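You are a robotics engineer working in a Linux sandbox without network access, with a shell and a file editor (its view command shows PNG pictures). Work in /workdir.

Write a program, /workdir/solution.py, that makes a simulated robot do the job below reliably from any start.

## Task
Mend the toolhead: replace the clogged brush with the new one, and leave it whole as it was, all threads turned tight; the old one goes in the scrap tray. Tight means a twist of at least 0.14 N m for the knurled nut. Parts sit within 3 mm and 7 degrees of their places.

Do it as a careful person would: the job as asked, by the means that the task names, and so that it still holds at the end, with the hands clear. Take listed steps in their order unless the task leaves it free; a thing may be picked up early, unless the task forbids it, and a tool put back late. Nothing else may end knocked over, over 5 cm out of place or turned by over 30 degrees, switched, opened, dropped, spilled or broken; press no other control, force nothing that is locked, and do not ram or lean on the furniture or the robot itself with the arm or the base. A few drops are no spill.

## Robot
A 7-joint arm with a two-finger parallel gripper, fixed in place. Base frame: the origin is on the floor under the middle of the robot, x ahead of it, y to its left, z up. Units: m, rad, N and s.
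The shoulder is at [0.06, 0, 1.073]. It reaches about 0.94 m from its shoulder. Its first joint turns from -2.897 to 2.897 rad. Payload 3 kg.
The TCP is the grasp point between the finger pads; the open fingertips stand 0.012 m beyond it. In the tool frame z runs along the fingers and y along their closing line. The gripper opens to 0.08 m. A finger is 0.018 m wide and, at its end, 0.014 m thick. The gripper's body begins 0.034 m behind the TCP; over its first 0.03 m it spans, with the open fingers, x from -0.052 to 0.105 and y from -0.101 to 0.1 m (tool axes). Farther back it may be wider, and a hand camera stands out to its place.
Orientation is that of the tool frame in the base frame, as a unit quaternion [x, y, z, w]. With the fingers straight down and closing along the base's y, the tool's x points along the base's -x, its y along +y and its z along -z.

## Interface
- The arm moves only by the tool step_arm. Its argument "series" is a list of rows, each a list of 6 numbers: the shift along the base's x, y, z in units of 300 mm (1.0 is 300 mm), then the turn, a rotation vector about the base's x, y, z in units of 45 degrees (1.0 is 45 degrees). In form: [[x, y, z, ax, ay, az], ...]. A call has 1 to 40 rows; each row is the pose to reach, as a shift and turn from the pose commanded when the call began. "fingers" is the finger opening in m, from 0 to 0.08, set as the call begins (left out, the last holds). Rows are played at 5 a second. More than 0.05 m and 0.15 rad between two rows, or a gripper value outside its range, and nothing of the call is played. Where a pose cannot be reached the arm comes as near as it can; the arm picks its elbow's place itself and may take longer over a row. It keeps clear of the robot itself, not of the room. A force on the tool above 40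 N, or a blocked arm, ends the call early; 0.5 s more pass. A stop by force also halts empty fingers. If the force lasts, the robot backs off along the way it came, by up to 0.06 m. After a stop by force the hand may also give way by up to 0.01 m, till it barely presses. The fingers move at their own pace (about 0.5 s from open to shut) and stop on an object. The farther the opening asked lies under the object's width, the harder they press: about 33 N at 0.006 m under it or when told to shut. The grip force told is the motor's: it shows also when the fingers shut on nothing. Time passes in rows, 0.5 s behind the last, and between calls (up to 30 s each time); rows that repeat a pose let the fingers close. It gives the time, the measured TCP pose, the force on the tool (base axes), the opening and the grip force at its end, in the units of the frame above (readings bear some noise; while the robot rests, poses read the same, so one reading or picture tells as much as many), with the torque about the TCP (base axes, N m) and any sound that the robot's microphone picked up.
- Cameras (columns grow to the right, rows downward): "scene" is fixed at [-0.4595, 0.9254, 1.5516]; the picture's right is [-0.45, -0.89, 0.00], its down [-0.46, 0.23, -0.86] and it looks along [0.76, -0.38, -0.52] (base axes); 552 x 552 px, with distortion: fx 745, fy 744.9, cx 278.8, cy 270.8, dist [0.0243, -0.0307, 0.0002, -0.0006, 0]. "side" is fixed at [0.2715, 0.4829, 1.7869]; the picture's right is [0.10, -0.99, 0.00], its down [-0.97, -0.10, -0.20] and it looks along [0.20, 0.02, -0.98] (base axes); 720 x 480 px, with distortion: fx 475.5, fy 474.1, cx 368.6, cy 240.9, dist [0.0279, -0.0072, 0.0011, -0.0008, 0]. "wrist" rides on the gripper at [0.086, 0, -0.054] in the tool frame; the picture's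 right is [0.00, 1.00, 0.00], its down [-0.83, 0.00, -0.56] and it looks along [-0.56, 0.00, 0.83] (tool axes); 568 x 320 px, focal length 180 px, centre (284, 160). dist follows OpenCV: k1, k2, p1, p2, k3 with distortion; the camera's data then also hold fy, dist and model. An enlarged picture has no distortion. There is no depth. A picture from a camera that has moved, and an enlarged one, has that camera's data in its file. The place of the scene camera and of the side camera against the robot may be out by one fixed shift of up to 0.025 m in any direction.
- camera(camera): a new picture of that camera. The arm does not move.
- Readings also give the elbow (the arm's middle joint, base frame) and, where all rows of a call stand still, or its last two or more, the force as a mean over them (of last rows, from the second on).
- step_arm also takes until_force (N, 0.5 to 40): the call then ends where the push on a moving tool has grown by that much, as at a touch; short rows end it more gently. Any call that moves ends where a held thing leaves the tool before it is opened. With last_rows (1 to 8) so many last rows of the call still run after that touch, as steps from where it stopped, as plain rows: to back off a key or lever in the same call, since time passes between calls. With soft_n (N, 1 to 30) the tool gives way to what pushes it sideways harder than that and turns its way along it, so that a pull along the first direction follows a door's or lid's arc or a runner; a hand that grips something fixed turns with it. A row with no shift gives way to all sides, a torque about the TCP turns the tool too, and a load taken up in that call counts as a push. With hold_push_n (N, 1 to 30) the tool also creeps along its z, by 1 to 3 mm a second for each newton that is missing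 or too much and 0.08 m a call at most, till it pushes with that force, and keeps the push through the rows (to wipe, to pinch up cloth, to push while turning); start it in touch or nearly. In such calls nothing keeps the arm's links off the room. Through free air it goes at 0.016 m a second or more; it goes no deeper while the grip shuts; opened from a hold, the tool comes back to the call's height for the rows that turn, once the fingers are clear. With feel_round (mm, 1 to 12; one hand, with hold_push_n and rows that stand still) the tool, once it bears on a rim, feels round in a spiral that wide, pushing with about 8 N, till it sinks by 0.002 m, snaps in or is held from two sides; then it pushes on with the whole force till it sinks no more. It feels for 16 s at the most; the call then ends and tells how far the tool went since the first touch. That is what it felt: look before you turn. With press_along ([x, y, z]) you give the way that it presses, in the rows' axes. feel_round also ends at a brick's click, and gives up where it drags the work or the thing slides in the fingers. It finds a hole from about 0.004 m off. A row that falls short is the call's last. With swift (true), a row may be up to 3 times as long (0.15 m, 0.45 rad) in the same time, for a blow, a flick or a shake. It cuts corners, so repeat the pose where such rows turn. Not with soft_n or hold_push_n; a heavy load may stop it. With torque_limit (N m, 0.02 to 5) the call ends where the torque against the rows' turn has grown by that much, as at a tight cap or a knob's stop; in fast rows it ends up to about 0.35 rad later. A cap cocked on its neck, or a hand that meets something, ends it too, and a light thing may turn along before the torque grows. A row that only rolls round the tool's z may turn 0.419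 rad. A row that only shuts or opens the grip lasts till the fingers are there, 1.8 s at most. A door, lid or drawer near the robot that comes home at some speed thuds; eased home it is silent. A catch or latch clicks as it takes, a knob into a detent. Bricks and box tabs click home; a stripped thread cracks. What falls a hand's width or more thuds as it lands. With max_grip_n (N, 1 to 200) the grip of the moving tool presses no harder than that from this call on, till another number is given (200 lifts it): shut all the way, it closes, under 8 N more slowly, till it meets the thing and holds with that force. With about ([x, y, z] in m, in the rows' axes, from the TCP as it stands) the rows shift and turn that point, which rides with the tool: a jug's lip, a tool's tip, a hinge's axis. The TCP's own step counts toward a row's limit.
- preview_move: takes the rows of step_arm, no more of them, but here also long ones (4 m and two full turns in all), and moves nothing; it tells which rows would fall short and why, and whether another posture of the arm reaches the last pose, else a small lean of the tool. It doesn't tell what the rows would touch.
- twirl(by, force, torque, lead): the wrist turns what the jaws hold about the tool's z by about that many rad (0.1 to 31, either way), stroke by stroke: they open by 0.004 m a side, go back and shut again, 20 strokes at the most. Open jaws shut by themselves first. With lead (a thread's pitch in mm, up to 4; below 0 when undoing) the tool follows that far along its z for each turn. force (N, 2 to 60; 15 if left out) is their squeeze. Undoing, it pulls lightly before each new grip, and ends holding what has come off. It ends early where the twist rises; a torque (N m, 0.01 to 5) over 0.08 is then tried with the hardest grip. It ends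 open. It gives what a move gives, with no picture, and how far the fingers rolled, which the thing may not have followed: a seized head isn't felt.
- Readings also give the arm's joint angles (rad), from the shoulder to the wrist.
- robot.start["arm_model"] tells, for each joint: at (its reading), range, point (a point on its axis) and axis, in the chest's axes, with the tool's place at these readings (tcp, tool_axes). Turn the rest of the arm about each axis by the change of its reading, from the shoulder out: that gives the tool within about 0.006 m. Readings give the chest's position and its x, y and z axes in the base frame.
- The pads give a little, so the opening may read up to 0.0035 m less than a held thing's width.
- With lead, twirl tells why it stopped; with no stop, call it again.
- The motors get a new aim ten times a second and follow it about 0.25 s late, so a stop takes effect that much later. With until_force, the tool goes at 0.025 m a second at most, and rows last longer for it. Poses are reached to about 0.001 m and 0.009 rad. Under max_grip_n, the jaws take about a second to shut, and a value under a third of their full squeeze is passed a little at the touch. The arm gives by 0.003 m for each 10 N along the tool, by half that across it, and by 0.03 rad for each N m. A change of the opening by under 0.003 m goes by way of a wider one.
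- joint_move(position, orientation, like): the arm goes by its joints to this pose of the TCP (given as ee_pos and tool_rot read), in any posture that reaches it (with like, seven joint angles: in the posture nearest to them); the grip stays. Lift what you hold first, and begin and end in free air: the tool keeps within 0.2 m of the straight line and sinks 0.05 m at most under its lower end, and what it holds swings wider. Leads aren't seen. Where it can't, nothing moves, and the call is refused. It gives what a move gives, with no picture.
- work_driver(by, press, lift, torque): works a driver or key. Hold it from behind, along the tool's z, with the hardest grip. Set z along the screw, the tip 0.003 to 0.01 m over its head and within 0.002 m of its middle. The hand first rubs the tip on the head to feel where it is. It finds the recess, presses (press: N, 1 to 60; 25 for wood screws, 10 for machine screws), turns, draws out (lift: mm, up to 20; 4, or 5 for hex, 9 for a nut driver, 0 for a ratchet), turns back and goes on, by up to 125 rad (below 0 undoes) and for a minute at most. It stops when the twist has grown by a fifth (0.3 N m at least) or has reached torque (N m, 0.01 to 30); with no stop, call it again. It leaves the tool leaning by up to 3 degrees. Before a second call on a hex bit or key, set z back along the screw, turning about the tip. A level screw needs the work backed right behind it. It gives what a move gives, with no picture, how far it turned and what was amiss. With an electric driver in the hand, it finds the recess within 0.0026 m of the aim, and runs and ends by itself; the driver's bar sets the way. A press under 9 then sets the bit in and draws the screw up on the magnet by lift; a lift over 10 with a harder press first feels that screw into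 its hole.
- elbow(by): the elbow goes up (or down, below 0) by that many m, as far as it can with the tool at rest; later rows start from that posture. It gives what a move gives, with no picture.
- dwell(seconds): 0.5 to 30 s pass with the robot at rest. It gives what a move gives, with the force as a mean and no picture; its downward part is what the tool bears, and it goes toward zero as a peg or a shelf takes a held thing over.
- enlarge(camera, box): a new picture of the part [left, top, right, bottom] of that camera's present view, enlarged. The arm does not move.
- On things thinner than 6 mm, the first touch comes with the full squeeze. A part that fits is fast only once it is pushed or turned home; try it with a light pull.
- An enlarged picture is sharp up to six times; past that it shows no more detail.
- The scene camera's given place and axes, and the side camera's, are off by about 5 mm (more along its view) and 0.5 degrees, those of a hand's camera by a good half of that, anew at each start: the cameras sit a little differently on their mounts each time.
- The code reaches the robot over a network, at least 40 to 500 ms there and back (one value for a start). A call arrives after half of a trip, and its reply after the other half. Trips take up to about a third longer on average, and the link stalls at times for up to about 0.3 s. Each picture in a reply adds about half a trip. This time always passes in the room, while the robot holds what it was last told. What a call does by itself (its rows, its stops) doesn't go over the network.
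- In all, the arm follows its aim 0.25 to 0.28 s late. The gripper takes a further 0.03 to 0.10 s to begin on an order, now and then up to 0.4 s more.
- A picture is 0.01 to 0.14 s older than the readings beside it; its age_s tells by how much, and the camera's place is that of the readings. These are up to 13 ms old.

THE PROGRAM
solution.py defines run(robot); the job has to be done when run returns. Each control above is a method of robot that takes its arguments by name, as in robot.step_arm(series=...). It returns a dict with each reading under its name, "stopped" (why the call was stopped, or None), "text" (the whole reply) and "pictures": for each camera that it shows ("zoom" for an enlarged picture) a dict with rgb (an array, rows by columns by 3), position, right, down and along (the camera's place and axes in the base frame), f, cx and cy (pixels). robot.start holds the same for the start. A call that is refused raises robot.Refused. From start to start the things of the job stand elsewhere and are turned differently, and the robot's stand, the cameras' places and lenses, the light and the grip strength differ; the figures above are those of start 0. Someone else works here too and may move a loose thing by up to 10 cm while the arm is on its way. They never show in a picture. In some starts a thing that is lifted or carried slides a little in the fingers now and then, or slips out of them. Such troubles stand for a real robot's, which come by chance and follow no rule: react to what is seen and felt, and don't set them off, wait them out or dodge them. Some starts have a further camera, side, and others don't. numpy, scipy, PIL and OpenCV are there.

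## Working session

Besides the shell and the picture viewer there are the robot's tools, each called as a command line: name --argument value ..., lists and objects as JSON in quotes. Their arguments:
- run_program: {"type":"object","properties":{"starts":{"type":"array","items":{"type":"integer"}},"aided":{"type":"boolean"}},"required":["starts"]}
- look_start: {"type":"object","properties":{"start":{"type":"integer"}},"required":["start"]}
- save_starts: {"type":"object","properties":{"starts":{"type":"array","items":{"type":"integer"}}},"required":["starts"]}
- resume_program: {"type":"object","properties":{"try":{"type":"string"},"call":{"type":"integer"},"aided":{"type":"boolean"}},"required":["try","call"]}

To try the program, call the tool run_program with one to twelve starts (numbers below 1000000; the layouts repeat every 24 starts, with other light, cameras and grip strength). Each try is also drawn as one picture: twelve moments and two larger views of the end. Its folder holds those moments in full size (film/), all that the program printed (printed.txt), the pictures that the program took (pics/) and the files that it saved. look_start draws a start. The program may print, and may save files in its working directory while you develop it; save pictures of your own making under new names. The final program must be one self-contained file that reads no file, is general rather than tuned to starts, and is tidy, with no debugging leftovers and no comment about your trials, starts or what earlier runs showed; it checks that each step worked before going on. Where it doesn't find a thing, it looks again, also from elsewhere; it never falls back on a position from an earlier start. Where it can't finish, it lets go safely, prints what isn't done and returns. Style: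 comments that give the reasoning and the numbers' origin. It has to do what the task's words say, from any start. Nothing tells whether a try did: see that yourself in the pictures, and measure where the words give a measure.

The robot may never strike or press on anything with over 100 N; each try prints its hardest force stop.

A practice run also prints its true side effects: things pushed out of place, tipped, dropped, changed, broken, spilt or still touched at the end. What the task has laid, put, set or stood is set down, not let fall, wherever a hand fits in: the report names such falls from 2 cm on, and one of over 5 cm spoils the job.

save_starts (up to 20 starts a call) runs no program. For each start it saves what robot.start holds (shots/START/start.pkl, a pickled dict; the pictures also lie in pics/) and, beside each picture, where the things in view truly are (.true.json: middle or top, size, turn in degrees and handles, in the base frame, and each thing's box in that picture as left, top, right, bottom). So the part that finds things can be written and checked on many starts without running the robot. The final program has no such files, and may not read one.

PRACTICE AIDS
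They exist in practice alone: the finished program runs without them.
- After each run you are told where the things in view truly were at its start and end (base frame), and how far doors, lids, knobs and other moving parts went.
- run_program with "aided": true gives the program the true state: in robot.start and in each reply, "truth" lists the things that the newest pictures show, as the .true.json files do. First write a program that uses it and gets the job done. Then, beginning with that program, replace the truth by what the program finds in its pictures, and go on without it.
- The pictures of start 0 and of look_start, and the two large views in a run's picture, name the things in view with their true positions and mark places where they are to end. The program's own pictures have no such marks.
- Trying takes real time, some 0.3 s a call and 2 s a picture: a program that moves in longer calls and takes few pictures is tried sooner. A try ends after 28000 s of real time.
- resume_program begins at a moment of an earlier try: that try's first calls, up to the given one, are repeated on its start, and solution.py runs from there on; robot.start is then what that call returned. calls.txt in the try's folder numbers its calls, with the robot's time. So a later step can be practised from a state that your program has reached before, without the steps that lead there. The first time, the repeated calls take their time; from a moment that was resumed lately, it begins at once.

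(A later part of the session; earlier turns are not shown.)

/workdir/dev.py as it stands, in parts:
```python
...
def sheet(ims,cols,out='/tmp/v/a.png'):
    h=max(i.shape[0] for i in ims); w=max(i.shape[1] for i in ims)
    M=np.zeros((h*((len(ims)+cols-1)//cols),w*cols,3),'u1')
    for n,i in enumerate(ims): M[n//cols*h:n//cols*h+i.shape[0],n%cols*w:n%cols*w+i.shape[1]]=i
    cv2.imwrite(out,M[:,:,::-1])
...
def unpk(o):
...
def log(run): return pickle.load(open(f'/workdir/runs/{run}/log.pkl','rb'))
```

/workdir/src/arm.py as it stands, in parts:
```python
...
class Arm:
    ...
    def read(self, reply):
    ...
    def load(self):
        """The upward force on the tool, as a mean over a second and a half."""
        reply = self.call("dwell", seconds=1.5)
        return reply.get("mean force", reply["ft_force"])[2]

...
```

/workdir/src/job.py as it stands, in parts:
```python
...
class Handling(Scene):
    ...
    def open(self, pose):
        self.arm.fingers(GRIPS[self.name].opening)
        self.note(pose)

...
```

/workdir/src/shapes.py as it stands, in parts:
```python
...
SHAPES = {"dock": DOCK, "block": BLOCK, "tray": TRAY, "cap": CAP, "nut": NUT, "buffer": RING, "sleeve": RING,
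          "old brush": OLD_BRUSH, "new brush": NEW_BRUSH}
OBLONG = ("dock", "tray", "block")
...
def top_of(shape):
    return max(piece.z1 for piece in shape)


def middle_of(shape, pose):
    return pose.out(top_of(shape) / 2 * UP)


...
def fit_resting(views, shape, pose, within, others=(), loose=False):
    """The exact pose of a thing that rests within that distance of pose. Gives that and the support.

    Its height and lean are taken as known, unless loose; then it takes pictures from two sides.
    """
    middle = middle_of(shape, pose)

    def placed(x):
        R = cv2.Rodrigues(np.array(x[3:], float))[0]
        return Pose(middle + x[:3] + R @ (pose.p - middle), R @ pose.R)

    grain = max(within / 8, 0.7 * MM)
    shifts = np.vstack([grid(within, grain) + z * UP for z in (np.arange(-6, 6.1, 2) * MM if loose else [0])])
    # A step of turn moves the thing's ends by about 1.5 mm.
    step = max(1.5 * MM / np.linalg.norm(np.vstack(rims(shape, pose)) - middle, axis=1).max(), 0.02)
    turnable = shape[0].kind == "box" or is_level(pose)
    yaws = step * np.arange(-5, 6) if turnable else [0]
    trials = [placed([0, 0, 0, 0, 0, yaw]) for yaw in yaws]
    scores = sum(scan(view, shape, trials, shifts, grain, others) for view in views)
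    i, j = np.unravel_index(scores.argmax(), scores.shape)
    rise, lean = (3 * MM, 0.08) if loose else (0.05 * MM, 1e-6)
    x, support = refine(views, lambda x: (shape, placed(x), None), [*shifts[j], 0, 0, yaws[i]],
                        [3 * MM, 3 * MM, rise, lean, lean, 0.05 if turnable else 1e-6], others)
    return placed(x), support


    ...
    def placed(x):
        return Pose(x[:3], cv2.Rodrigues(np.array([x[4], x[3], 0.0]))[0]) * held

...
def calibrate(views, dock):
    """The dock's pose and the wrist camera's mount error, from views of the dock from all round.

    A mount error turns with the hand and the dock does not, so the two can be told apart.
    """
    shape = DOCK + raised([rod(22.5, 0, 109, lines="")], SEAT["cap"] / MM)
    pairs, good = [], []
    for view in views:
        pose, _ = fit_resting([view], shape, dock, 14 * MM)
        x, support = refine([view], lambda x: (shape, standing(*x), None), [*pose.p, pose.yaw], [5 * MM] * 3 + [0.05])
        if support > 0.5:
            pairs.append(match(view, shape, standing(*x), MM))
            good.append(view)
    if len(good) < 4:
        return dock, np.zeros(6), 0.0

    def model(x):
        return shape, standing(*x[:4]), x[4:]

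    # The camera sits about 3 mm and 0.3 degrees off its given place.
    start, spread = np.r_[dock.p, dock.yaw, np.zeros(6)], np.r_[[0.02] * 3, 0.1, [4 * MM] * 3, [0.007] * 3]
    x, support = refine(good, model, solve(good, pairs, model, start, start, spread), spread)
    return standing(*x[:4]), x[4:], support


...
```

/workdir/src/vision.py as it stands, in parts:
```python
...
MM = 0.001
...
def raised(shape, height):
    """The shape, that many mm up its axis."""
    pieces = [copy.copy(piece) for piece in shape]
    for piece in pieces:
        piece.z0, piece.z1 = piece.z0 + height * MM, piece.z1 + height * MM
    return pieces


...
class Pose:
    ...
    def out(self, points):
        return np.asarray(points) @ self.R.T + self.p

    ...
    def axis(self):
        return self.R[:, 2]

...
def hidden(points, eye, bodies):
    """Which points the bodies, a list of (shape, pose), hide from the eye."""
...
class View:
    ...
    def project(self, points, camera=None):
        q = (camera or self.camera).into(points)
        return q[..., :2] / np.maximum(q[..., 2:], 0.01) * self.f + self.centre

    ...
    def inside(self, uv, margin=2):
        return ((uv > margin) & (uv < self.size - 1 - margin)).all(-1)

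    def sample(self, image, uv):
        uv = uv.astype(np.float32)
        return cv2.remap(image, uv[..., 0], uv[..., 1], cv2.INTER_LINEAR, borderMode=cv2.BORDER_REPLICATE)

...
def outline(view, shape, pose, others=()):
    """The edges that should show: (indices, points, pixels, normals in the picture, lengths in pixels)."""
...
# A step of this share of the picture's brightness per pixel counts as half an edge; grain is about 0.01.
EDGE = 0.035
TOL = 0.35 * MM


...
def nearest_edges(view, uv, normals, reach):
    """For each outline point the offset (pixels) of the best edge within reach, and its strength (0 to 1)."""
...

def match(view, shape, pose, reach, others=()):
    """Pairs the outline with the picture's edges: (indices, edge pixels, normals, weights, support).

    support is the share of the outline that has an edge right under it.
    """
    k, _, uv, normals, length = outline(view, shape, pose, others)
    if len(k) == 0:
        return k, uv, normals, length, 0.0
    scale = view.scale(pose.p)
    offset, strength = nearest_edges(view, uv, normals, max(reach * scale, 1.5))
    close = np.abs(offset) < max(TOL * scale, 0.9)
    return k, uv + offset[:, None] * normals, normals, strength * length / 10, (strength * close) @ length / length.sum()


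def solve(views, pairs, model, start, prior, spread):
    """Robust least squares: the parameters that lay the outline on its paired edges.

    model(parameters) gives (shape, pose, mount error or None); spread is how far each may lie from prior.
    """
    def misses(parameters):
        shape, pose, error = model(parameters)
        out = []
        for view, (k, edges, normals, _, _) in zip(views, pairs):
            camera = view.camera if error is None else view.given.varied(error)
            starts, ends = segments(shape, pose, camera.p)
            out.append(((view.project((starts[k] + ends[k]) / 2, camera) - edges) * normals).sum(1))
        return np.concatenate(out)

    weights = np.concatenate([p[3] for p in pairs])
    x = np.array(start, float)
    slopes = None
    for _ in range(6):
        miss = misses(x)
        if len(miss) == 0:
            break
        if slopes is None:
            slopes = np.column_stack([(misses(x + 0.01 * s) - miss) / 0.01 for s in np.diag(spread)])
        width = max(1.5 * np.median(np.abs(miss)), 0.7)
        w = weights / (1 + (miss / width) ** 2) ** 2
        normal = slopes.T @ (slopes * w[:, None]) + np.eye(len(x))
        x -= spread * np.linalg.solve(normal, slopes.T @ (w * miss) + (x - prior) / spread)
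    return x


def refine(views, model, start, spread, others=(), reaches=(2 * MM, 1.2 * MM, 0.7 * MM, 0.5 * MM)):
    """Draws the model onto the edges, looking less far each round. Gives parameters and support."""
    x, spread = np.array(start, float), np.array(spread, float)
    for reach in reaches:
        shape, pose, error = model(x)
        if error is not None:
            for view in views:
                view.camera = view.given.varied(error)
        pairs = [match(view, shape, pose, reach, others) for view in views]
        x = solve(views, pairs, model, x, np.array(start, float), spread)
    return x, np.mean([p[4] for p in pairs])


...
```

```bash
cd /workdir && cat src/hooks.py; cat dev.py; cat show.sh; ls runs | tail -40
```

```text
# ======================= DEV HOOKS =======================
import pickle, time, traceback, sys, os
np.set_printoptions(precision=4, suppress=True, linewidth=220)
LOG = []; SHEET = []; TRUTH = {}; LAST = {}; STATE = {'step': None, 'count': {}}
NAMES = {'cap':'storage cap','nut':'knurled nut','old brush':'clogged brush','new brush':'new brush','block':'brush block','tray':'scrap tray','dock':'toolhead body','buffer':'rubber buffer','sleeve':'brass sleeve'}
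class Spy:
    def __init__(s, robot): s._r = robot; s.start = robot.start; s.Refused = robot.Refused; s.n = 0; s.t = 0; s.drop = None
    def __getattr__(s, name):
        f = getattr(s._r, name)
        def g(**k):
            r = f(**k); s.n += 1; s.t = r.get('t', s.t)
            for t in r.get('truth') or []:
                if 'centre' in t or t['name'] not in TRUTH or 'centre' not in TRUTH[t['name']]: TRUTH[t['name']] = t
            st = r.get('stopped'); extra = {q: r[q] for q in r if q in ('heard', 'fingers rolled', 'strokes') or q.startswith('out of')}
            if st or extra or name in ('twirl', 'dwell'):
                print('   #%d %s p=%s w=%.4f/%s F=%s' % (s.n, name, r.get('ee_pos'), r.get('grip_width', 0), r.get('grip_force'), r.get('mean force', r.get('ft_force'))), (st or '').replace('the force on the tool changed by as much as was asked', 'TOUCH').split('; the commanded')[0][:150], extra or '')
            if s.drop and name == 'step_arm' and s.drop(r):
                s.drop = None; print('   #%d INJECTED DROP at' % s.n, r['ee_pos'])
                s._r.step_arm(series=[[0] * 6] * 3, fingers=min(r['grip_width'] + .012, .08)); s.n += 1
                r = s._r.step_arm(series=[[0] * 6] * 3, fingers=0); s.n += 1; r['stopped'] = 'the held thing left the tool'
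            return r
        return g
_vinit = View.__init__
def _vi(s, picture, opening, error):
    _vinit(s, picture, opening, error); s.src = ({k: picture[k] for k in ('rgb', 'position', 'right', 'down', 'along', 'f', 'cx', 'cy')}, opening); s.no = SPY.n
View.__init__ = _vi
def _draw(view, shape, pose, tag, others=()):
    im = np.clip(view.rgb, 0, 255).astype('u1').copy()
    if pose is not None:
        for p in outline(view, shape, pose, others)[2]: cv2.circle(im, tuple(np.round(p * 16).astype(int)), 8, (255, 255, 0), -1, cv2.LINE_AA, 4)
    cv2.putText(im, '%d %s' % (view.no, tag), (3, 16), 0, .55, (255, 255, 255), 1, cv2.LINE_AA); SHEET.append(im)
def _terr(name, pose):
    t = TRUTH.get(NAMES[name])
    if not t or 'centre' not in t: return ''
    mid = {'dock': .043}.get(name, top_of(SHAPES[name]) / 2)
    return 'err %s tilt %.0f/%s' % (((pose.out([0, 0, mid]) - t['centre']) * 1e3).round(1), np.degrees(np.arccos(np.clip(pose.axis[2], -1, 1))), t.get('tilt'))
_fh, _rc = fit_held, ring_colour
def fit_held(view, shape, held):
    r = _fh(view, shape, held); LAST['held'] = (view, shape, held, r); return r
def ring_colour(*a):
    r = _rc(*a); LAST.setdefault('rc', []).append(r); return r
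def _pk(o):
    if isinstance(o, View): return ('view', o.src[0], o.src[1], o.camera.p, o.camera.R, o.no)
    if isinstance(o, Pose): return ('pose', o.p, o.R)
    if isinstance(o, Piece): return ('piece', o.__dict__)
    if isinstance(o, (list, tuple)): return [_pk(x) for x in o]
    if isinstance(o, dict): return {k: _pk(v) for k, v in o.items()}
    return o
def _wrap(cls, name, after):
    f = getattr(cls, name)
    def g(s, *a, **k):
        r = f(s, *a, **k); after(s, r, *a, **k); return r
    g.__name__ = name; setattr(cls, name, g)
_accept = Scene.accept
def accept(s, parts, views, P, sup):
    name = next(iter(parts)); old = s.places[name]; LAST['rc'] = []; others = s.in_hand() + s.bodies(parts)
    r = _accept(s, parts, views, P, sup)
    print('  #%d %s %s %s sup %.2f %s d=%s' % (SPY.n, 'measure' if len(views) == 1 else 'locate', name, 'ok' if r else 'NO', sup, np.round(LAST['rc'], 2) if LAST['rc'] else '', ((P.p - old.p) * 1e3).round(1)), _terr(name, P))
    for v in views: _draw(v, s.shape_of(parts), P, '%s %.2f' % (name, sup), others)
    LOG.append(('measure', name, _pk((views, old, P, sup, others, parts)), dict(TRUTH))); return r
Scene.accept = accept
def _a_held(s, r):
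    view, shape, held, (P, sup) = LAST['held']
    sw = lambda h: np.arctan2(h.axis[0], -h.axis[2])
    print('  #%d held %s sup %.2f dfoot=%s swing %.3f side %.3f' % (SPY.n, s.name, sup, ((P.p - held.p) * 1e3).round(1), sw(P) - sw(held), P.axis[1]), _terr(s.name, view.tool * P))
    _draw(view, shape, view.tool * P, 'held %s %.2f' % (s.name, sup)); LOG.append(('held', s.name, _pk(LAST['held']), dict(TRUTH)))
_view = Arm.view
def _v(s, points=None):
    v = _view(s, points); LAST['view'] = v; return v
Arm.view = _v
def _a_glance(s, r, view):
    errs = {n: _terr(n, p) for n, p in s.places.items() if n in ('block', 'tray', 'cap', 'nut')}
    off = {n: e for n, e in errs.items() if e and np.abs(np.array(e[5:e.index(']')].split(), float)[:2]).max() > 5}
    if r or off: print('  #%d glance moved=%s' % (SPY.n, r), off)
    LOG.append(('glance', None, _pk((view, s.places, s.in_hand())), dict(TRUTH)))
def _a_guesses(s, r, name, views, tried):
    print('  #%d guesses %s' % (SPY.n, name), [(middle_of(SHAPES[name], p).round(3).tolist(), _terr(name, p)) for p in r])
    for v in views[-2:]: _draw(v, SHAPES[name], r[0] if r else None, 'guess ' + name)
    LOG.append(('guesses', name, _pk((views, s.places, s.lost, tried, s.table.views, s.table.z, s.arm.shoulder)), dict(TRUTH)))
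def _a_approach(s, r, *a): print('  #%d at %s yaw %.0f (rel %.0f) tilt %.0f slack %.3f' % (SPY.n, r[:3], np.degrees(r[3]), np.degrees(r[3] - s.arm.bearing(r)), np.degrees(r[4]), s.arm.slack(r)))
def _a_lower(s, r, foot, *a, **k): print('  #%d lowered %s off' % (SPY.n, s.name), (((s.arm.pose * s.held).p - foot) * 1e3).round(1))
def _a_shut(s, r, name, *a): print('  #%d shut %s w %.4f' % (SPY.n, list(s.load), s.arm.opening), s.held.p)
def _a_head(s, r): print('  error', (s.arm.error * 1e3).round(1), {n: (p.p.round(4), _terr(n, p)) for n, p in s.places.items() if n in ('dock', 'tray', 'block', 'new brush')})
_best = Scene.best
def best(s, stances, ignore):
    r = _best(s, stances, ignore)
    if r[1] is not None and r[0] > 1: print('     best cost %.1f' % r[0], r[1])
    return r
Scene.best = best
for _n, _f in (('measure_held', _a_held), ('glance', _a_glance), ('guesses', _a_guesses), ('approach', _a_approach), ('lower', _a_lower), ('shut', _a_shut), ('measure_toolhead', _a_head)): _wrap(Job, _n, _f)
_next = Job.next_step
def next_step(s):
    step = _next(s)
    label = 'end' if step is None else step.func.__name__ + ' ' + step.args[0] if isinstance(step, partial) else step.__name__ + (' ' + s.name if s.load and step.__name__ in ('park', 'lay_handy') else '')
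    print('== %s call %d t %.0f real %.0f cpu %.0f' % (label, SPY.n, SPY.t, time.time() - T0, time.process_time()), 'lost %s' % s.lost if s.lost else '')
    STATE['count'][label] = STATE['count'].get(label, 0) + 1; STATE.setdefault('steps', []).append(label)
    SPY.drop = None
    for lab, nth, cond in PLAN:
        if lab == label and nth == STATE['count'][label]: SPY.drop = partial(cond, s, s.arm.pose.p.copy())
    return step
Job.next_step = next_step
def moved(d):       # drop once the hand has gone that far sideways with its load
    return lambda s, p0, r: bool(s.load) and np.hypot(*(np.array(r['ee_pos']) - p0)[:2]) > d
def lifted(d):      # drop once the load is that high over where it was gripped
    def f(s, p0, r):
        if not s.load: return False
        return r['ee_pos'][2] - LAST.setdefault(('z', id(f)), r['ee_pos'][2]) > d
    return f
def at_once(s, p0, r): return bool(s.load)
def collect(robot, key):
    rng = np.random.default_rng(key); job = Job(robot); arm = job.arm
    job.look_round(); drops = {}
    def drop(goal):
        p0 = arm.pose.p.copy(); k = rng.uniform(.3, 1); s = arm.stance.copy(); s[:2] = p0[:2] + k * (goal - p0)[:2]; s[4] += rng.uniform(-.1, .15) * (s[4] < .8)
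        s[3] = np.clip(s[3], *job.yaws(s)[[1, -2]])
        while arm.slack(job.aloft(s)) < .01 or job.board_gaps(job.swept(job.aloft(s)))[1] < .03: s[:3] -= .01 * heading(arm.bearing(s))
        job.travel(s); parts = list(job.load); pose = arm.pose * job.held
        arm.fingers(arm.opening + .012); job.note(pose); job.lose(*parts); arm.load(); arm.fingers(.05)
        for p in parts: drops[p] = pose.p
        print('dropped', parts, pose.p)
    job.cap_off(); drop(job.parking())
    job.nut_off(); drop(job.parking())
    job.take('buffer'); drop(job.places['new brush'].p)
    job.take('old brush'); drop(job.places['tray'].p)
    job.take('new brush'); drop(job.places['dock'].p)
    wide = {}
    for name in ('cap', 'nut', 'buffer', 'old brush', 'new brush'):
        wide[name] = []
        for side in (1.0, -0.6, 2.2, 3.1):
            job.travel(job.lookout(drops[name], side)); wide[name].append(arm.view())
    robot.camera(camera='scene'); near = {}
    for name in drops:
        c = np.array(TRUTH[NAMES[name]]['centre']); near[name] = []
        if c[2] < .73 or job.table.at(job.table.to_tall, c) < 0: continue
        for side in (1.0, -1.0):
            job.travel(job.lookout(c, side)); near[name].append(arm.view(c + np.vstack([np.eye(3), -np.eye(3)]) * (top_of(SHAPES[name]) / 2 + .02)))
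    LOG.append(('collect', None, _pk(dict(wide=wide, near=near, drops=drops, places=job.places, views=job.table.views, z=job.table.z, shoulder=arm.shoulder)), dict(TRUTH)))
    for name in drops: print(name, drops[name], TRUTH[NAMES[name]])
COLLECT = (0, 3, 5, 6, 8, 9, 10, 11)
PLANS = {}
PLAN = []
_run = run
def run(robot):
    global SPY, T0, PLAN
    SPY = Spy(robot); T0 = time.time()
    out = sys.stdout; sys.stdout = open('log.txt', 'w', buffering=1); last = 'END'
    key = int(os.getcwd().split('start')[-1].split('_')[0]); PLAN = PLANS.get(key, [])
    print('key', key, PLAN and [p[:2] for p in PLAN])
    try: collect(SPY, key) if key in COLLECT else _run(SPY)
    except Exception as e:
        traceback.print_exc(file=sys.stdout); last = 'EXC %r' % e
        try:
            print('FAILED at call', SPY.n); SPY.dwell(seconds=2)
            for c in ('wrist', 'scene'): SPY.camera(camera=c)
        except Exception: pass
    print('truth', {n: (t.get('centre'), t.get('tilt')) for n, t in TRUTH.items()}); print('real', time.time() - T0)
    sys.stdout.close(); sys.stdout = out
    print(last[:200], '|', ' | '.join(l.strip()[:90] for l in open('log.txt') if l.startswith(('Trouble', 'Stopping', 'Not done', 'The toolhead')))[:700])
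    pickle.dump(LOG, open('log.pkl', 'wb'))
    if SHEET:
        SHEET.extend([SHEET[0] * 0] * (-len(SHEET) % 4))
        for j in range(0, len(SHEET), 16):
            cv2.imwrite('sheet%d.jpg' % (j // 16), np.vstack([np.hstack(SHEET[i:i + 4]) for i in range(j, min(j + 16, len(SHEET)), 4)])[:, :, ::-1])
import pickle,sys,numpy as np,cv2,json
sys.path.insert(0,'/workdir/src')
from vision import *
np.set_printoptions(precision=4, suppress=True, linewidth=200)
def data(s): return pickle.load(open(f'/workdir/runs/017_start{s}/data.pkl','rb'))
def loadpic(path):
    j=json.load(open(path[:-4]+'.json')); j['rgb']=cv2.imread(path)[:,:,::-1].copy(); return j
def draw(view,items,k=2,others=(),crop=None):
    im=cv2.resize(np.clip(view.rgb,0,255).astype('u1'),None,fx=k,fy=k,interpolation=cv2.INTER_CUBIC)
    for n,(shape,pose) in enumerate(items):
        _,_,uv,_,_=outline(view,shape,pose,others)
        for p in uv: cv2.circle(im,tuple(np.round(((p+.5)*k-.5)*16).astype(int)),14,[(255,255,0),(255,0,255),(0,255,0),(0,255,255)][n%4],-1,cv2.LINE_AA,4)
    return im
def sheet(ims,cols,out='/tmp/v/a.png'):
    h=max(i.shape[0] for i in ims); w=max(i.shape[1] for i in ims)
    M=np.zeros((h*((len(ims)+cols-1)//cols),w*cols,3),'u1')
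    for n,i in enumerate(ims): M[n//cols*h:n//cols*h+i.shape[0],n%cols*w:n%cols*w+i.shape[1]]=i
    cv2.imwrite(out,M[:,:,::-1])
exec(open('/workdir/src/shapes.py').read())
def unpk(o):
    if isinstance(o,tuple) and o and isinstance(o[0],str):
        if o[0]=='view':
            v=View(o[1],o[2],np.zeros(6)); v.camera=Pose(o[3],o[4]); v.no=o[5]; return v
        if o[0]=='pose': return Pose(o[1],o[2])
        if o[0]=='piece': p=rod(1,0,1); p.__dict__.update(o[1]); return p
    if isinstance(o,list): return [unpk(x) for x in o]
    if isinstance(o,dict): return {k:unpk(v) for k,v in o.items()}
    return o
def log(run): return pickle.load(open(f'/workdir/runs/{run}/log.pkl','rb'))
for r in "$@"; do echo "=== $r"; grep -v '^  File\|^    \S\|^     *[~^]\|^Trace\|^  error\|^truth' runs/$r/log.txt | cut -c1-220; done
019_start2
020_start2
021_start0
021_start1
021_start2
021_start3
022_start0
022_start1
022_start2
022_start3
023_start0
023_start10
023_start11
023_start25
023_start26
023_start3
023_start4
023_start5
023_start6
023_start7
023_start8
023_start9
024_start1
024_start2
024_start4
024_start7
025_start0
025_start1
025_start10
025_start11
025_start2
025_start3
025_start4
025_start5
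025_start6
025_start7
025_start8
025_start9
026_start2
027_start2
```

```bash
cd /workdir && cat > /tmp/d1.py <<'E'
from dev import *
A=pickle.load(open('drops.pkl','rb'))
for r,(D,G) in A.items():
    D=unpk(D); G=unpk(G)
    print(r, {k:len(v) for k,v in D['near'].items()})
    for n,p in G.items():
        if n in SHAPES and n not in OBLONG: print('   ',n, middle_of(SHAPES[n],p).round(3), 'axis',p.axis.round(2), 'drop', D['drops'].get(n,np.zeros(3)).round(2))
E
python /tmp/d1.py || PYTHONPATH=/workdir python /tmp/d1.py
```

```text
025_start0 {'cap': 2, 'nut': 2, 'buffer': 2, 'sleeve': 2, 'old brush': 2, 'new brush': 2}
    cap [0.259 0.729 0.761] axis [ 0.03  1.   -0.  ] drop [0.3  0.64 0.92]
    nut [0.629 0.171 0.761] axis [ 0.  0. -1.] drop [0.5  0.43 0.93]
    buffer [0.401 0.533 0.745] axis [0.02 0.03 1.  ] drop [0.38 0.48 0.93]
    sleeve [0.331 0.704 0.75 ] axis [-0.52 -0.85 -0.02] drop [0.38 0.48 0.93]
    old brush [0.686 0.536 0.749] axis [ 0.07  1.   -0.03] drop [0.68 0.41 0.92]
    new brush [0.436 0.537 0.748] axis [ 0.14  0.99 -0.1 ] drop [0.44 0.46 0.92]
025_start11 {'cap': 2, 'nut': 2, 'buffer': 2, 'sleeve': 2, 'old brush': 2, 'new brush': 2}
    cap [0.363 0.508 0.761] axis [-0.84  0.54 -0.  ] drop [0.43 0.6  0.92]
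    nut [0.568 0.465 0.762] axis [0. 0. 1.] drop [0.58 0.45 0.92]
    buffer [0.512 0.569 0.754] axis [-0.42  0.91 -0.02] drop [0.51 0.57 0.93]
    sleeve [0.523 0.649 0.75 ] axis [ 0.92 -0.39 -0.02] drop [0.51 0.57 0.93]
    old brush [0.6   0.408 0.747] axis [-0.45 -0.89 -0.09] drop [0.63 0.48 0.92]
    new brush [0.641 0.611 0.747] axis [ 0.07  0.99 -0.09] drop [0.54 0.54 0.92]
025_start3 {'cap': 2, 'nut': 2, 'buffer': 2, 'sleeve': 2, 'old brush': 2, 'new brush': 2}
    cap [0.323 0.504 0.761] axis [-0.96 -0.27  0.  ] drop [0.39 0.52 0.93]
    nut [0.282 0.679 0.762] axis [-0.  0.  1.] drop [0.31 0.65 0.92]
    buffer [0.511 0.561 0.75 ] axis [ 0.73 -0.68 -0.04] drop [0.47 0.52 0.93]
    sleeve [0.481 0.551 0.749] axis [-0.33  0.94  0.03] drop [0.47 0.52 0.93]
    old brush [0.575 0.414 0.748] axis [ 0.83  0.55 -0.09] drop [0.51 0.36 0.92]
    new brush [0.386 0.449 0.748] axis [ 0.05 -0.99 -0.09] drop [0.48 0.5  0.92]
025_start5 {'cap': 0, 'nut': 0, 'buffer': 2, 'sleeve': 2, 'old brush': 2, 'new brush': 2}
    buffer [0.464 0.668 0.746] axis [-0.02  0.03 -1.  ] drop [0.49 0.65 0.93]
    sleeve [0.416 0.715 0.746] axis [ 0.03 -0.03  1.  ] drop [0.49 0.65 0.93]
    old brush [0.667 0.381 0.761] axis [-0.08 -0.96 -0.27] drop [0.62 0.45 0.92]
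    new brush [0.412 0.65  0.748] axis [-0.6  -0.79 -0.11] drop [0.47 0.73 0.92]
025_start6 {'cap': 2, 'nut': 2, 'buffer': 2, 'sleeve': 2, 'old brush': 2, 'new brush': 2}
    cap [0.676 0.359 0.799] axis [-0.  0.  1.] drop [0.68 0.36 0.92]
    nut [0.47  0.563 0.756] axis [ 0.66  0.75 -0.01] drop [0.48 0.57 0.92]
    buffer [0.519 0.631 0.803] axis [ 0.23 -0.15  0.96] drop [0.4  0.67 0.93]
    sleeve [0.523 0.628 0.813] axis [ 0.21 -0.15  0.97] drop [0.4  0.67 0.93]
    old brush [0.639 0.373 0.76 ] axis [0.93 0.28 0.25] drop [0.6  0.44 0.92]
    new brush [0.516 0.633 0.796] axis [ 0.4  -0.25  0.88] drop [0.51 0.63 0.93]
025_start8 {'cap': 2, 'nut': 2, 'buffer': 2, 'sleeve': 2, 'old brush': 2, 'new brush': 2}
    cap [0.407 0.561 0.761] axis [ 1.   -0.02  0.  ] drop [0.35 0.56 0.93]
    nut [0.407 0.726 0.754] axis [ 0.59  0.8  -0.01] drop [0.33 0.59 0.92]
    buffer [0.452 0.727 0.798] axis [-0.02  0.02  1.  ] drop [0.45 0.73 0.93]
    sleeve [0.453 0.727 0.809] axis [ 0.03 -0.    1.  ] drop [0.45 0.73 0.93]
    old brush [0.635 0.375 0.751] axis [ 0.12  0.99 -0.09] drop [0.57 0.39 0.92]
    new brush [0.338 0.619 0.748] axis [-0.71 -0.7  -0.09] drop [0.46 0.65 0.92]
025_start9 {'cap': 2, 'nut': 0, 'buffer': 2, 'sleeve': 2, 'old brush': 2, 'new brush': 2}
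    cap [0.163 0.761 0.761] axis [-0.22  0.98  0.  ] drop [0.18 0.67 0.92]
    buffer [0.426 0.522 0.745] axis [-0.03 -0.01  1.  ] drop [0.39 0.55 0.93]
    sleeve [0.406 0.558 0.749] axis [ 0.99  0.17 -0.01] drop [0.39 0.55 0.93]
    old brush [0.707 0.416 0.747] axis [ 0.51 -0.86 -0.11] drop [0.72 0.19 0.92]
    new brush [0.516 0.626 0.748] axis [-0.69  0.72 -0.1 ] drop [0.41 0.54 0.92]
```

```bash
cd /workdir && python - <<'E'
import re
p='src/vision.py'; s=open(p).read()
s=s.replace("EDGE = 0.035\nTOL = 0.35 * MM\n","EDGE = 0.035\n")
old=s[s.index("def match(view"):s.index("def solve(views")]
new='''def match(view, shape, pose, reach, others=()):
    """Pairs the outline with the picture's edges: (indices, edge pixels, normals, weights)."""
    k, _, uv, normals, length = outline(view, shape, pose, others)
    if len(k) == 0:
        return k, uv, normals, length
    offset, strength = nearest_edges(view, uv, normals, max(reach * view.scale(pose.p), 1.5))
    return k, uv + offset[:, None] * normals, normals, strength * length / 10


def support(views, shape, pose, others=()):
    """The share of the outline that has an edge right under it: within 0.6 mm, as the shapes are no truer."""
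    found, whole = 0.0, 1e-9
    for view in views:
        _, _, uv, normals, length = outline(view, shape, pose, others)
        if len(uv):
            scale = view.scale(pose.p)
            offset, strength = nearest_edges(view, uv, normals, max(0.8 * MM * scale, 1.5))
            found += (strength * (np.abs(offset) < max(0.6 * MM * scale, 0.9))) @ length / scale
            whole += length.sum() / scale
    return found / whole


'''
s=s.replace(old,new)
s=s.replace("for view, (k, edges, normals, _, _) in zip(views, pairs):","for view, (k, edges, normals, _) in zip(views, pairs):")
s=s.replace("    return x, np.mean([p[4] for p in pairs])\n","    return x, support(views, *model(x)[:2], others)\n")
open(p,'w').write(s)
p='src/shapes.py'; s=open(p).read()
s=s.replace("x, support = refine","x, fit = refine").replace("return placed(x), support","return placed(x), fit").replace("if support > 0.5:\n            pairs","if fit > 0.5:\n            pairs").replace("x[4:], support","x[4:], fit")
open(p,'w').write(s)
E
grep -n "support" src/shapes.py src/scene.py; cat > /tmp/s1.py <<'E'
import sys; sys.path.insert(0,'/workdir')
from dev import *
import glob,os
NAMES = {'cap':'storage cap','nut':'knurled nut','old brush':'clogged brush','new brush':'new brush','block':'brush block','tray':'scrap tray','dock':'toolhead body','buffer':'rubber buffer','sleeve':'brass sleeve'}
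def shape_of(parts): return [piece for name, height in parts.items() for piece in raised(SHAPES[name], height / MM)]
from collections import defaultdict
R=defaultdict(list)
for d in sorted(glob.glob('runs/02[45]_*')):
    if not os.path.exists(d+'/log.pkl'): continue
    for kind,name,data,T in pickle.load(open(d+'/log.pkl','rb')):
        if kind=='measure':
            u=unpk(data)
            if len(u)!=6: continue
            views,old,P,sup,others,parts=u
            t=T.get(NAMES[name]); mid = {'dock': .043}.get(name, top_of(SHAPES[name]) / 2)
            e=np.linalg.norm(P.out([0,0,mid])-t['centre']) if t and 'centre' in t else -1
            R[(name,len(views),e<0.006)].append(round(support(views,shape_of(parts),P,others),2))
        if kind=='held':
            view,shape,held,(P,sup)=unpk(data)
            R[('held '+name,1,True)].append(round(support([view],shape,view.tool*P),2))
        if kind=='glance':
            view,places,inh=unpk(data)
            for n in ('block','tray','cap','nut'):
                p=places.get(n)
                if p is None or p.axis[2]<.9 or p.p[2]>.745: continue
                t=T.get(NAMES[n]); e=np.linalg.norm((p.out([0,0,top_of(SHAPES[n])/2])-t['centre'])[:2])
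                o=outline(view,SHAPES[n],p,inh); L=o[4].sum()/view.scale(p.p)
                if L>0.05: R[('glance '+n,1,e<0.004)].append(round(support([view],SHAPES[n],p,inh),2))
for k in sorted(R): v=sorted(R[k]); print(k,len(v),np.array(v[:14]),'..',v[len(v)//2],v[-1])
E
python /tmp/s1.py
```

```text
src/shapes.py:165:    """The exact pose of a thing that rests within that distance of pose. Gives that and the support.
src/shapes.py:204:    """How a part lies in the fingers, given how it last lay (tool frame). Gives that and the support.
src/scene.py:247:        dock, error, support = calibrate(views, dock)
src/scene.py:248:        if support < 0.6:
src/scene.py:279:            pose, support = fit_resting([view], SHAPES[name], pose, 6 * MM, self.in_hand())
src/scene.py:280:            if support > 0.5:
src/scene.py:289:    def accept(self, parts, views, pose, support):
src/scene.py:293:        good = support > (0.3 if "cap" in parts else SURE)
src/scene.py:370:        held, support = fit_held(self.close_view(shape, pose, 8 * MM), shape, self.held)
src/scene.py:371:        if support > SURE:
('buffer', 1, np.True_) 15 [0.78 0.78 0.82 0.85 0.91 0.91 0.92 0.92 0.92 0.93 0.94 0.94 0.95 0.95] .. 0.92 0.97
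('buffer', 2, np.False_) 2 [0.34 0.44] .. 0.44 0.44
('buffer', 2, np.True_) 1 [0.58] .. 0.58 0.58
('cap', 1, np.True_) 22 [0.61 0.63 0.66 0.67 0.68 0.69 0.69 0.7  0.7  0.71 0.71 0.72 0.72 0.72] .. 0.72 0.8
('dock', 1, np.True_) 9 [0.88 0.95 0.97 0.98 0.98 0.99 0.99 0.99 0.99] .. 0.98 0.99
('glance block', 1, np.False_) 11 [0.14 0.17 0.31 0.43 0.54 0.64 0.66 0.66 0.7  0.75 0.86] .. 0.64 0.86
('glance block', 1, np.True_) 164 [0.   0.05 0.35 0.37 0.41 0.45 0.51 0.52 0.55 0.57 0.57 0.6  0.6  0.61] .. 0.84 1.0
('glance cap', 1, np.True_) 76 [0.21 0.29 0.32 0.37 0.37 0.38 0.39 0.41 0.41 0.42 0.42 0.45 0.46 0.48] .. 0.6 0.73
('glance nut', 1, np.True_) 66 [0.56 0.61 0.64 0.64 0.64 0.66 0.67 0.68 0.7  0.71 0.72 0.72 0.73 0.74] .. 0.82 0.99
('glance tray', 1, np.False_) 13 [0.03 0.07 0.22 0.24 0.35 0.53 0.63 0.64 0.67 0.71 0.73 0.76 0.76] .. 0.63 0.76
('glance tray', 1, np.True_) 140 [0.   0.1  0.14 0.25 0.29 0.34 0.37 0.38 0.41 0.43 0.43 0.44 0.45 0.45] .. 0.69 0.98
('held buffer', 1, True) 16 [0.92 0.94 0.95 0.95 0.96 0.96 0.97 0.97 0.97 0.97 0.97 0.97 0.98 0.98] .. 0.97 0.98
('held cap', 1, True) 22 [0.51 0.54 0.54 0.56 0.56 0.56 0.57 0.57 0.6  0.6  0.62 0.62 0.64 0.66] .. 0.62 0.71
('held new brush', 1, True) 16 [0.63 0.64 0.65 0.73 0.73 0.73 0.74 0.75 0.78 0.8  0.82 0.84 0.86 0.87] .. 0.78 0.9
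('held nut', 1, True) 21 [0.84 0.84 0.91 0.91 0.91 0.92 0.92 0.93 0.93 0.93 0.93 0.93 0.94 0.94] .. 0.93 0.97
('held old brush', 1, True) 18 [0.68 0.7  0.71 0.72 0.72 0.73 0.74 0.74 0.77 0.8  0.82 0.82 0.82 0.82] .. 0.8 0.91
('new brush', 1, np.True_) 18 [0.7  0.75 0.76 0.8  0.8  0.84 0.86 0.9  0.91 0.92 0.92 0.93 0.94 0.95] .. 0.92 0.97
('new brush', 2, np.False_) 1 [0.58] .. 0.58 0.58
('nut', 1, np.True_) 24 [0.26 0.84 0.85 0.86 0.86 0.88 0.88 0.88 0.9  0.9  0.91 0.91 0.91 0.93] .. 0.91 0.97
('nut', 2, np.True_) 6 [0.89 0.9  0.91 0.93 0.93 0.94] .. 0.93 0.94
('old brush', 1, np.True_) 18 [0.74 0.79 0.81 0.81 0.83 0.85 0.85 0.85 0.86 0.86 0.86 0.88 0.89 0.89] .. 0.86 0.95
('sleeve', 2, np.False_) 6 [0.   0.06 0.26 0.27 0.3  0.31] .. 0.27 0.31
('tray', 1, np.True_) 7 [0.85 0.86 0.86 0.88 0.88 0.89 0.91] .. 0.88 0.91
```

```bash
cd /workdir && cat > /tmp/d2.py <<'E'
import sys; sys.path.insert(0,'/workdir')
from dev import *
A=pickle.load(open('drops.pkl','rb'))
ims=[]
for r in ['025_start0','025_start3','025_start8']:
    D,G=map(unpk,A[r])
    for v in D['wide']['buffer']: ims.append(np.clip(v.rgb,0,255).astype('u1'))
sheet(ims,3)
E
python /tmp/d2.py
```

```text
(no output)
```

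View /tmp/v/a.png

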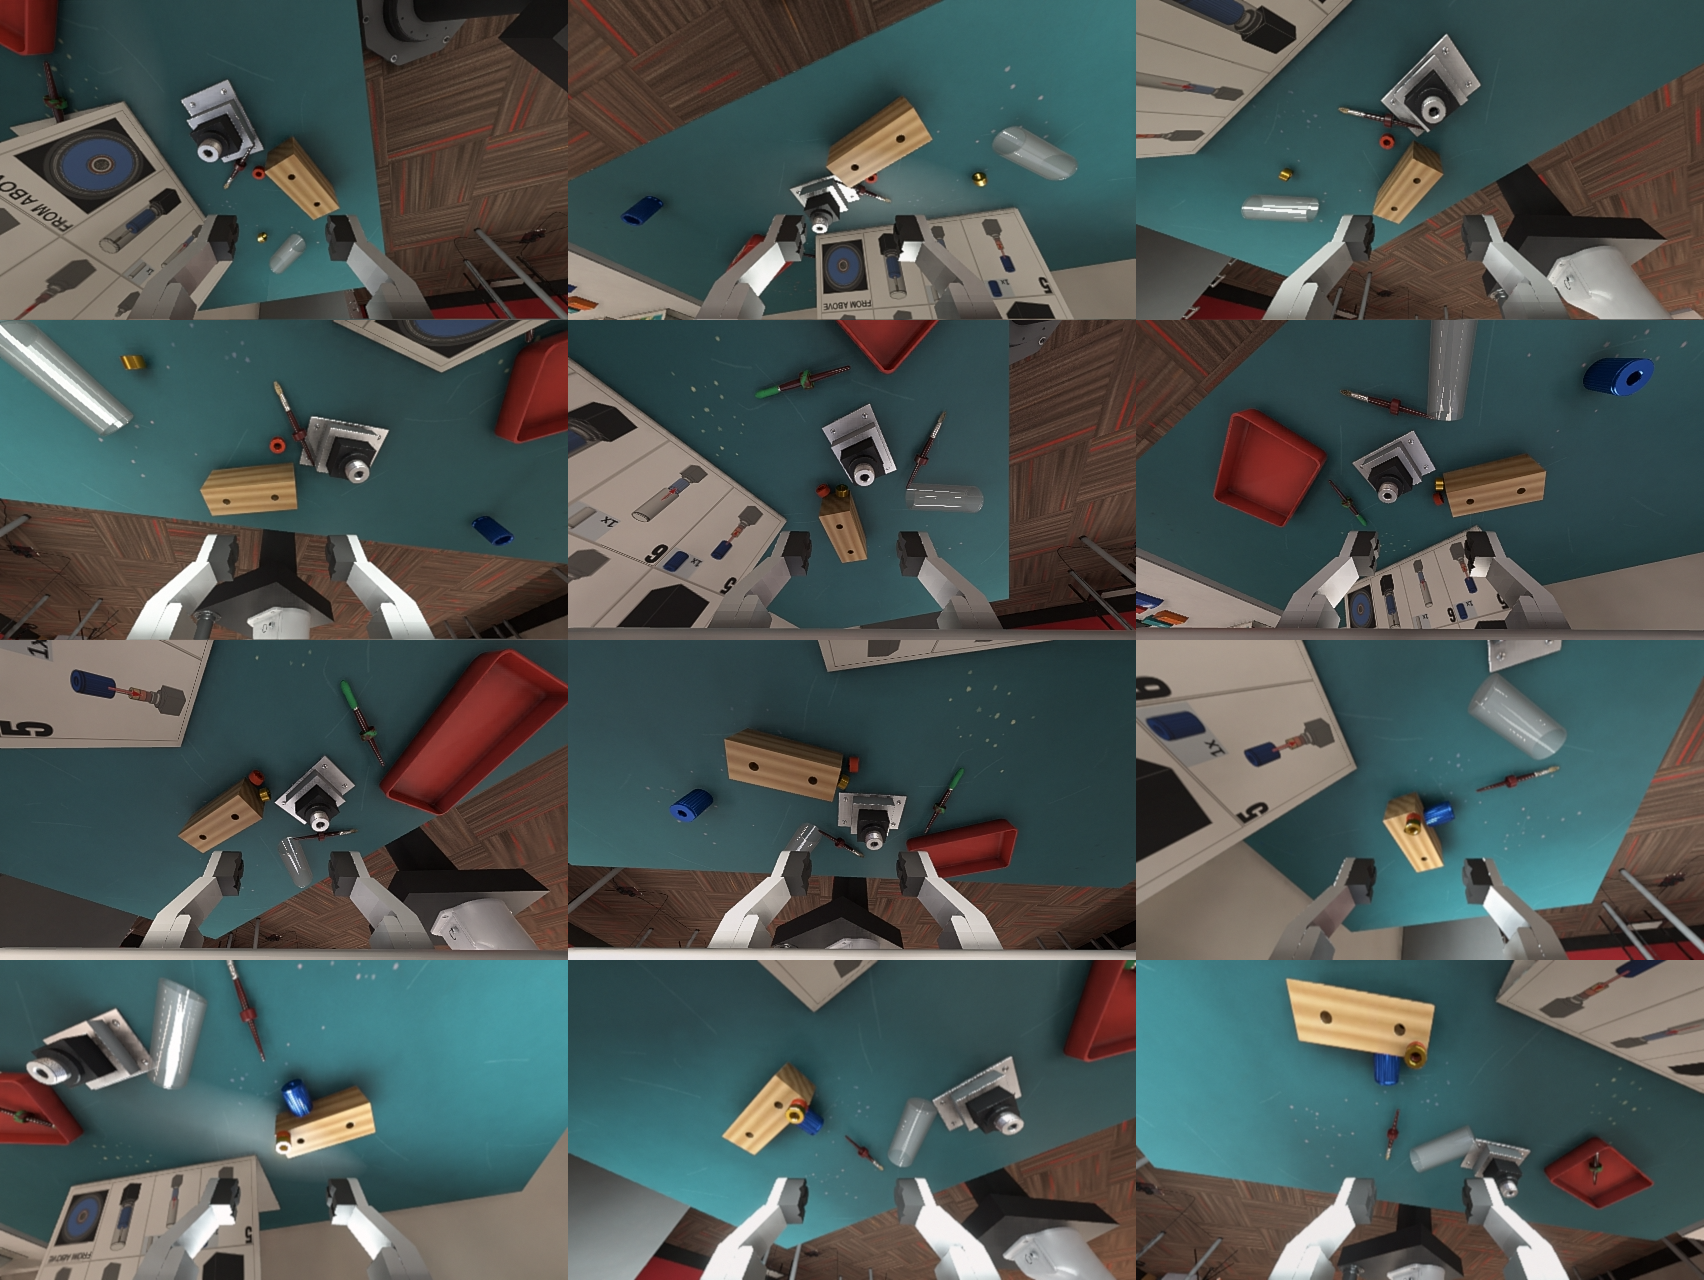

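```bash
cd /workdir && cat > /tmp/d3.py <<'E'
import sys; sys.path.insert(0,'/workdir')
from dev import *
from collections import defaultdict
A=pickle.load(open('drops.pkl','rb'))
S=defaultdict(list)
for r in A:
    D,G=map(unpk,A[r])
    bodies=[(SHAPES[n],p) for n,p in G.items() if n in SHAPES]
    for vs in D['wide'].values():
      for v in vs:
        rr,g,b=np.moveaxis(v.rgb+4,-1,0); gy=np.dstack([(g-rr)/(g+rr),(g-b)/(g+b),v.rgb.max(2)/np.median(v.rgb.max(2))]).astype('f4')
        for n,zs in (('old brush',(15,30,42,53,65,78,92,103,114)),('new brush',(15,30,42,53,65,78,92,103,114)),('buffer',(6,)),('sleeve',(6,)),('cap',(20,55,90)),('nut',(20,))):
            if G[n].p[2]<.72: continue
            for z in zs:
                pt=G[n].out([[0,0,z*MM]]); uv=v.project(pt)
                if not v.inside(uv)[0] or hidden(pt,v.camera.p,[v.hand]+[(SHAPES[m],p) for m,p in G.items() if m in SHAPES and m!=n])[0] or v.scale(pt[0])<450: continue
                S[n,z].append(v.sample(gy,uv[None])[0,0])
for k,v in S.items():
    v=np.array(v); print(k,len(v),'green',np.percentile(v[:,0],[5,25,50,75,95]).round(2),'yellow',np.percentile(v[:,1],[5,25,50,75,95]).round(2),'bright',np.percentile(v[:,2],[5,50,95]).round(2))
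E
python /tmp/d3.py
```

```text
Traceback (most recent call last):
  File "/tmp/d3.py", line 13, in <module>
    if G[n].p[2]<.72: continue
       ~^^^
KeyError: 'cap'
```

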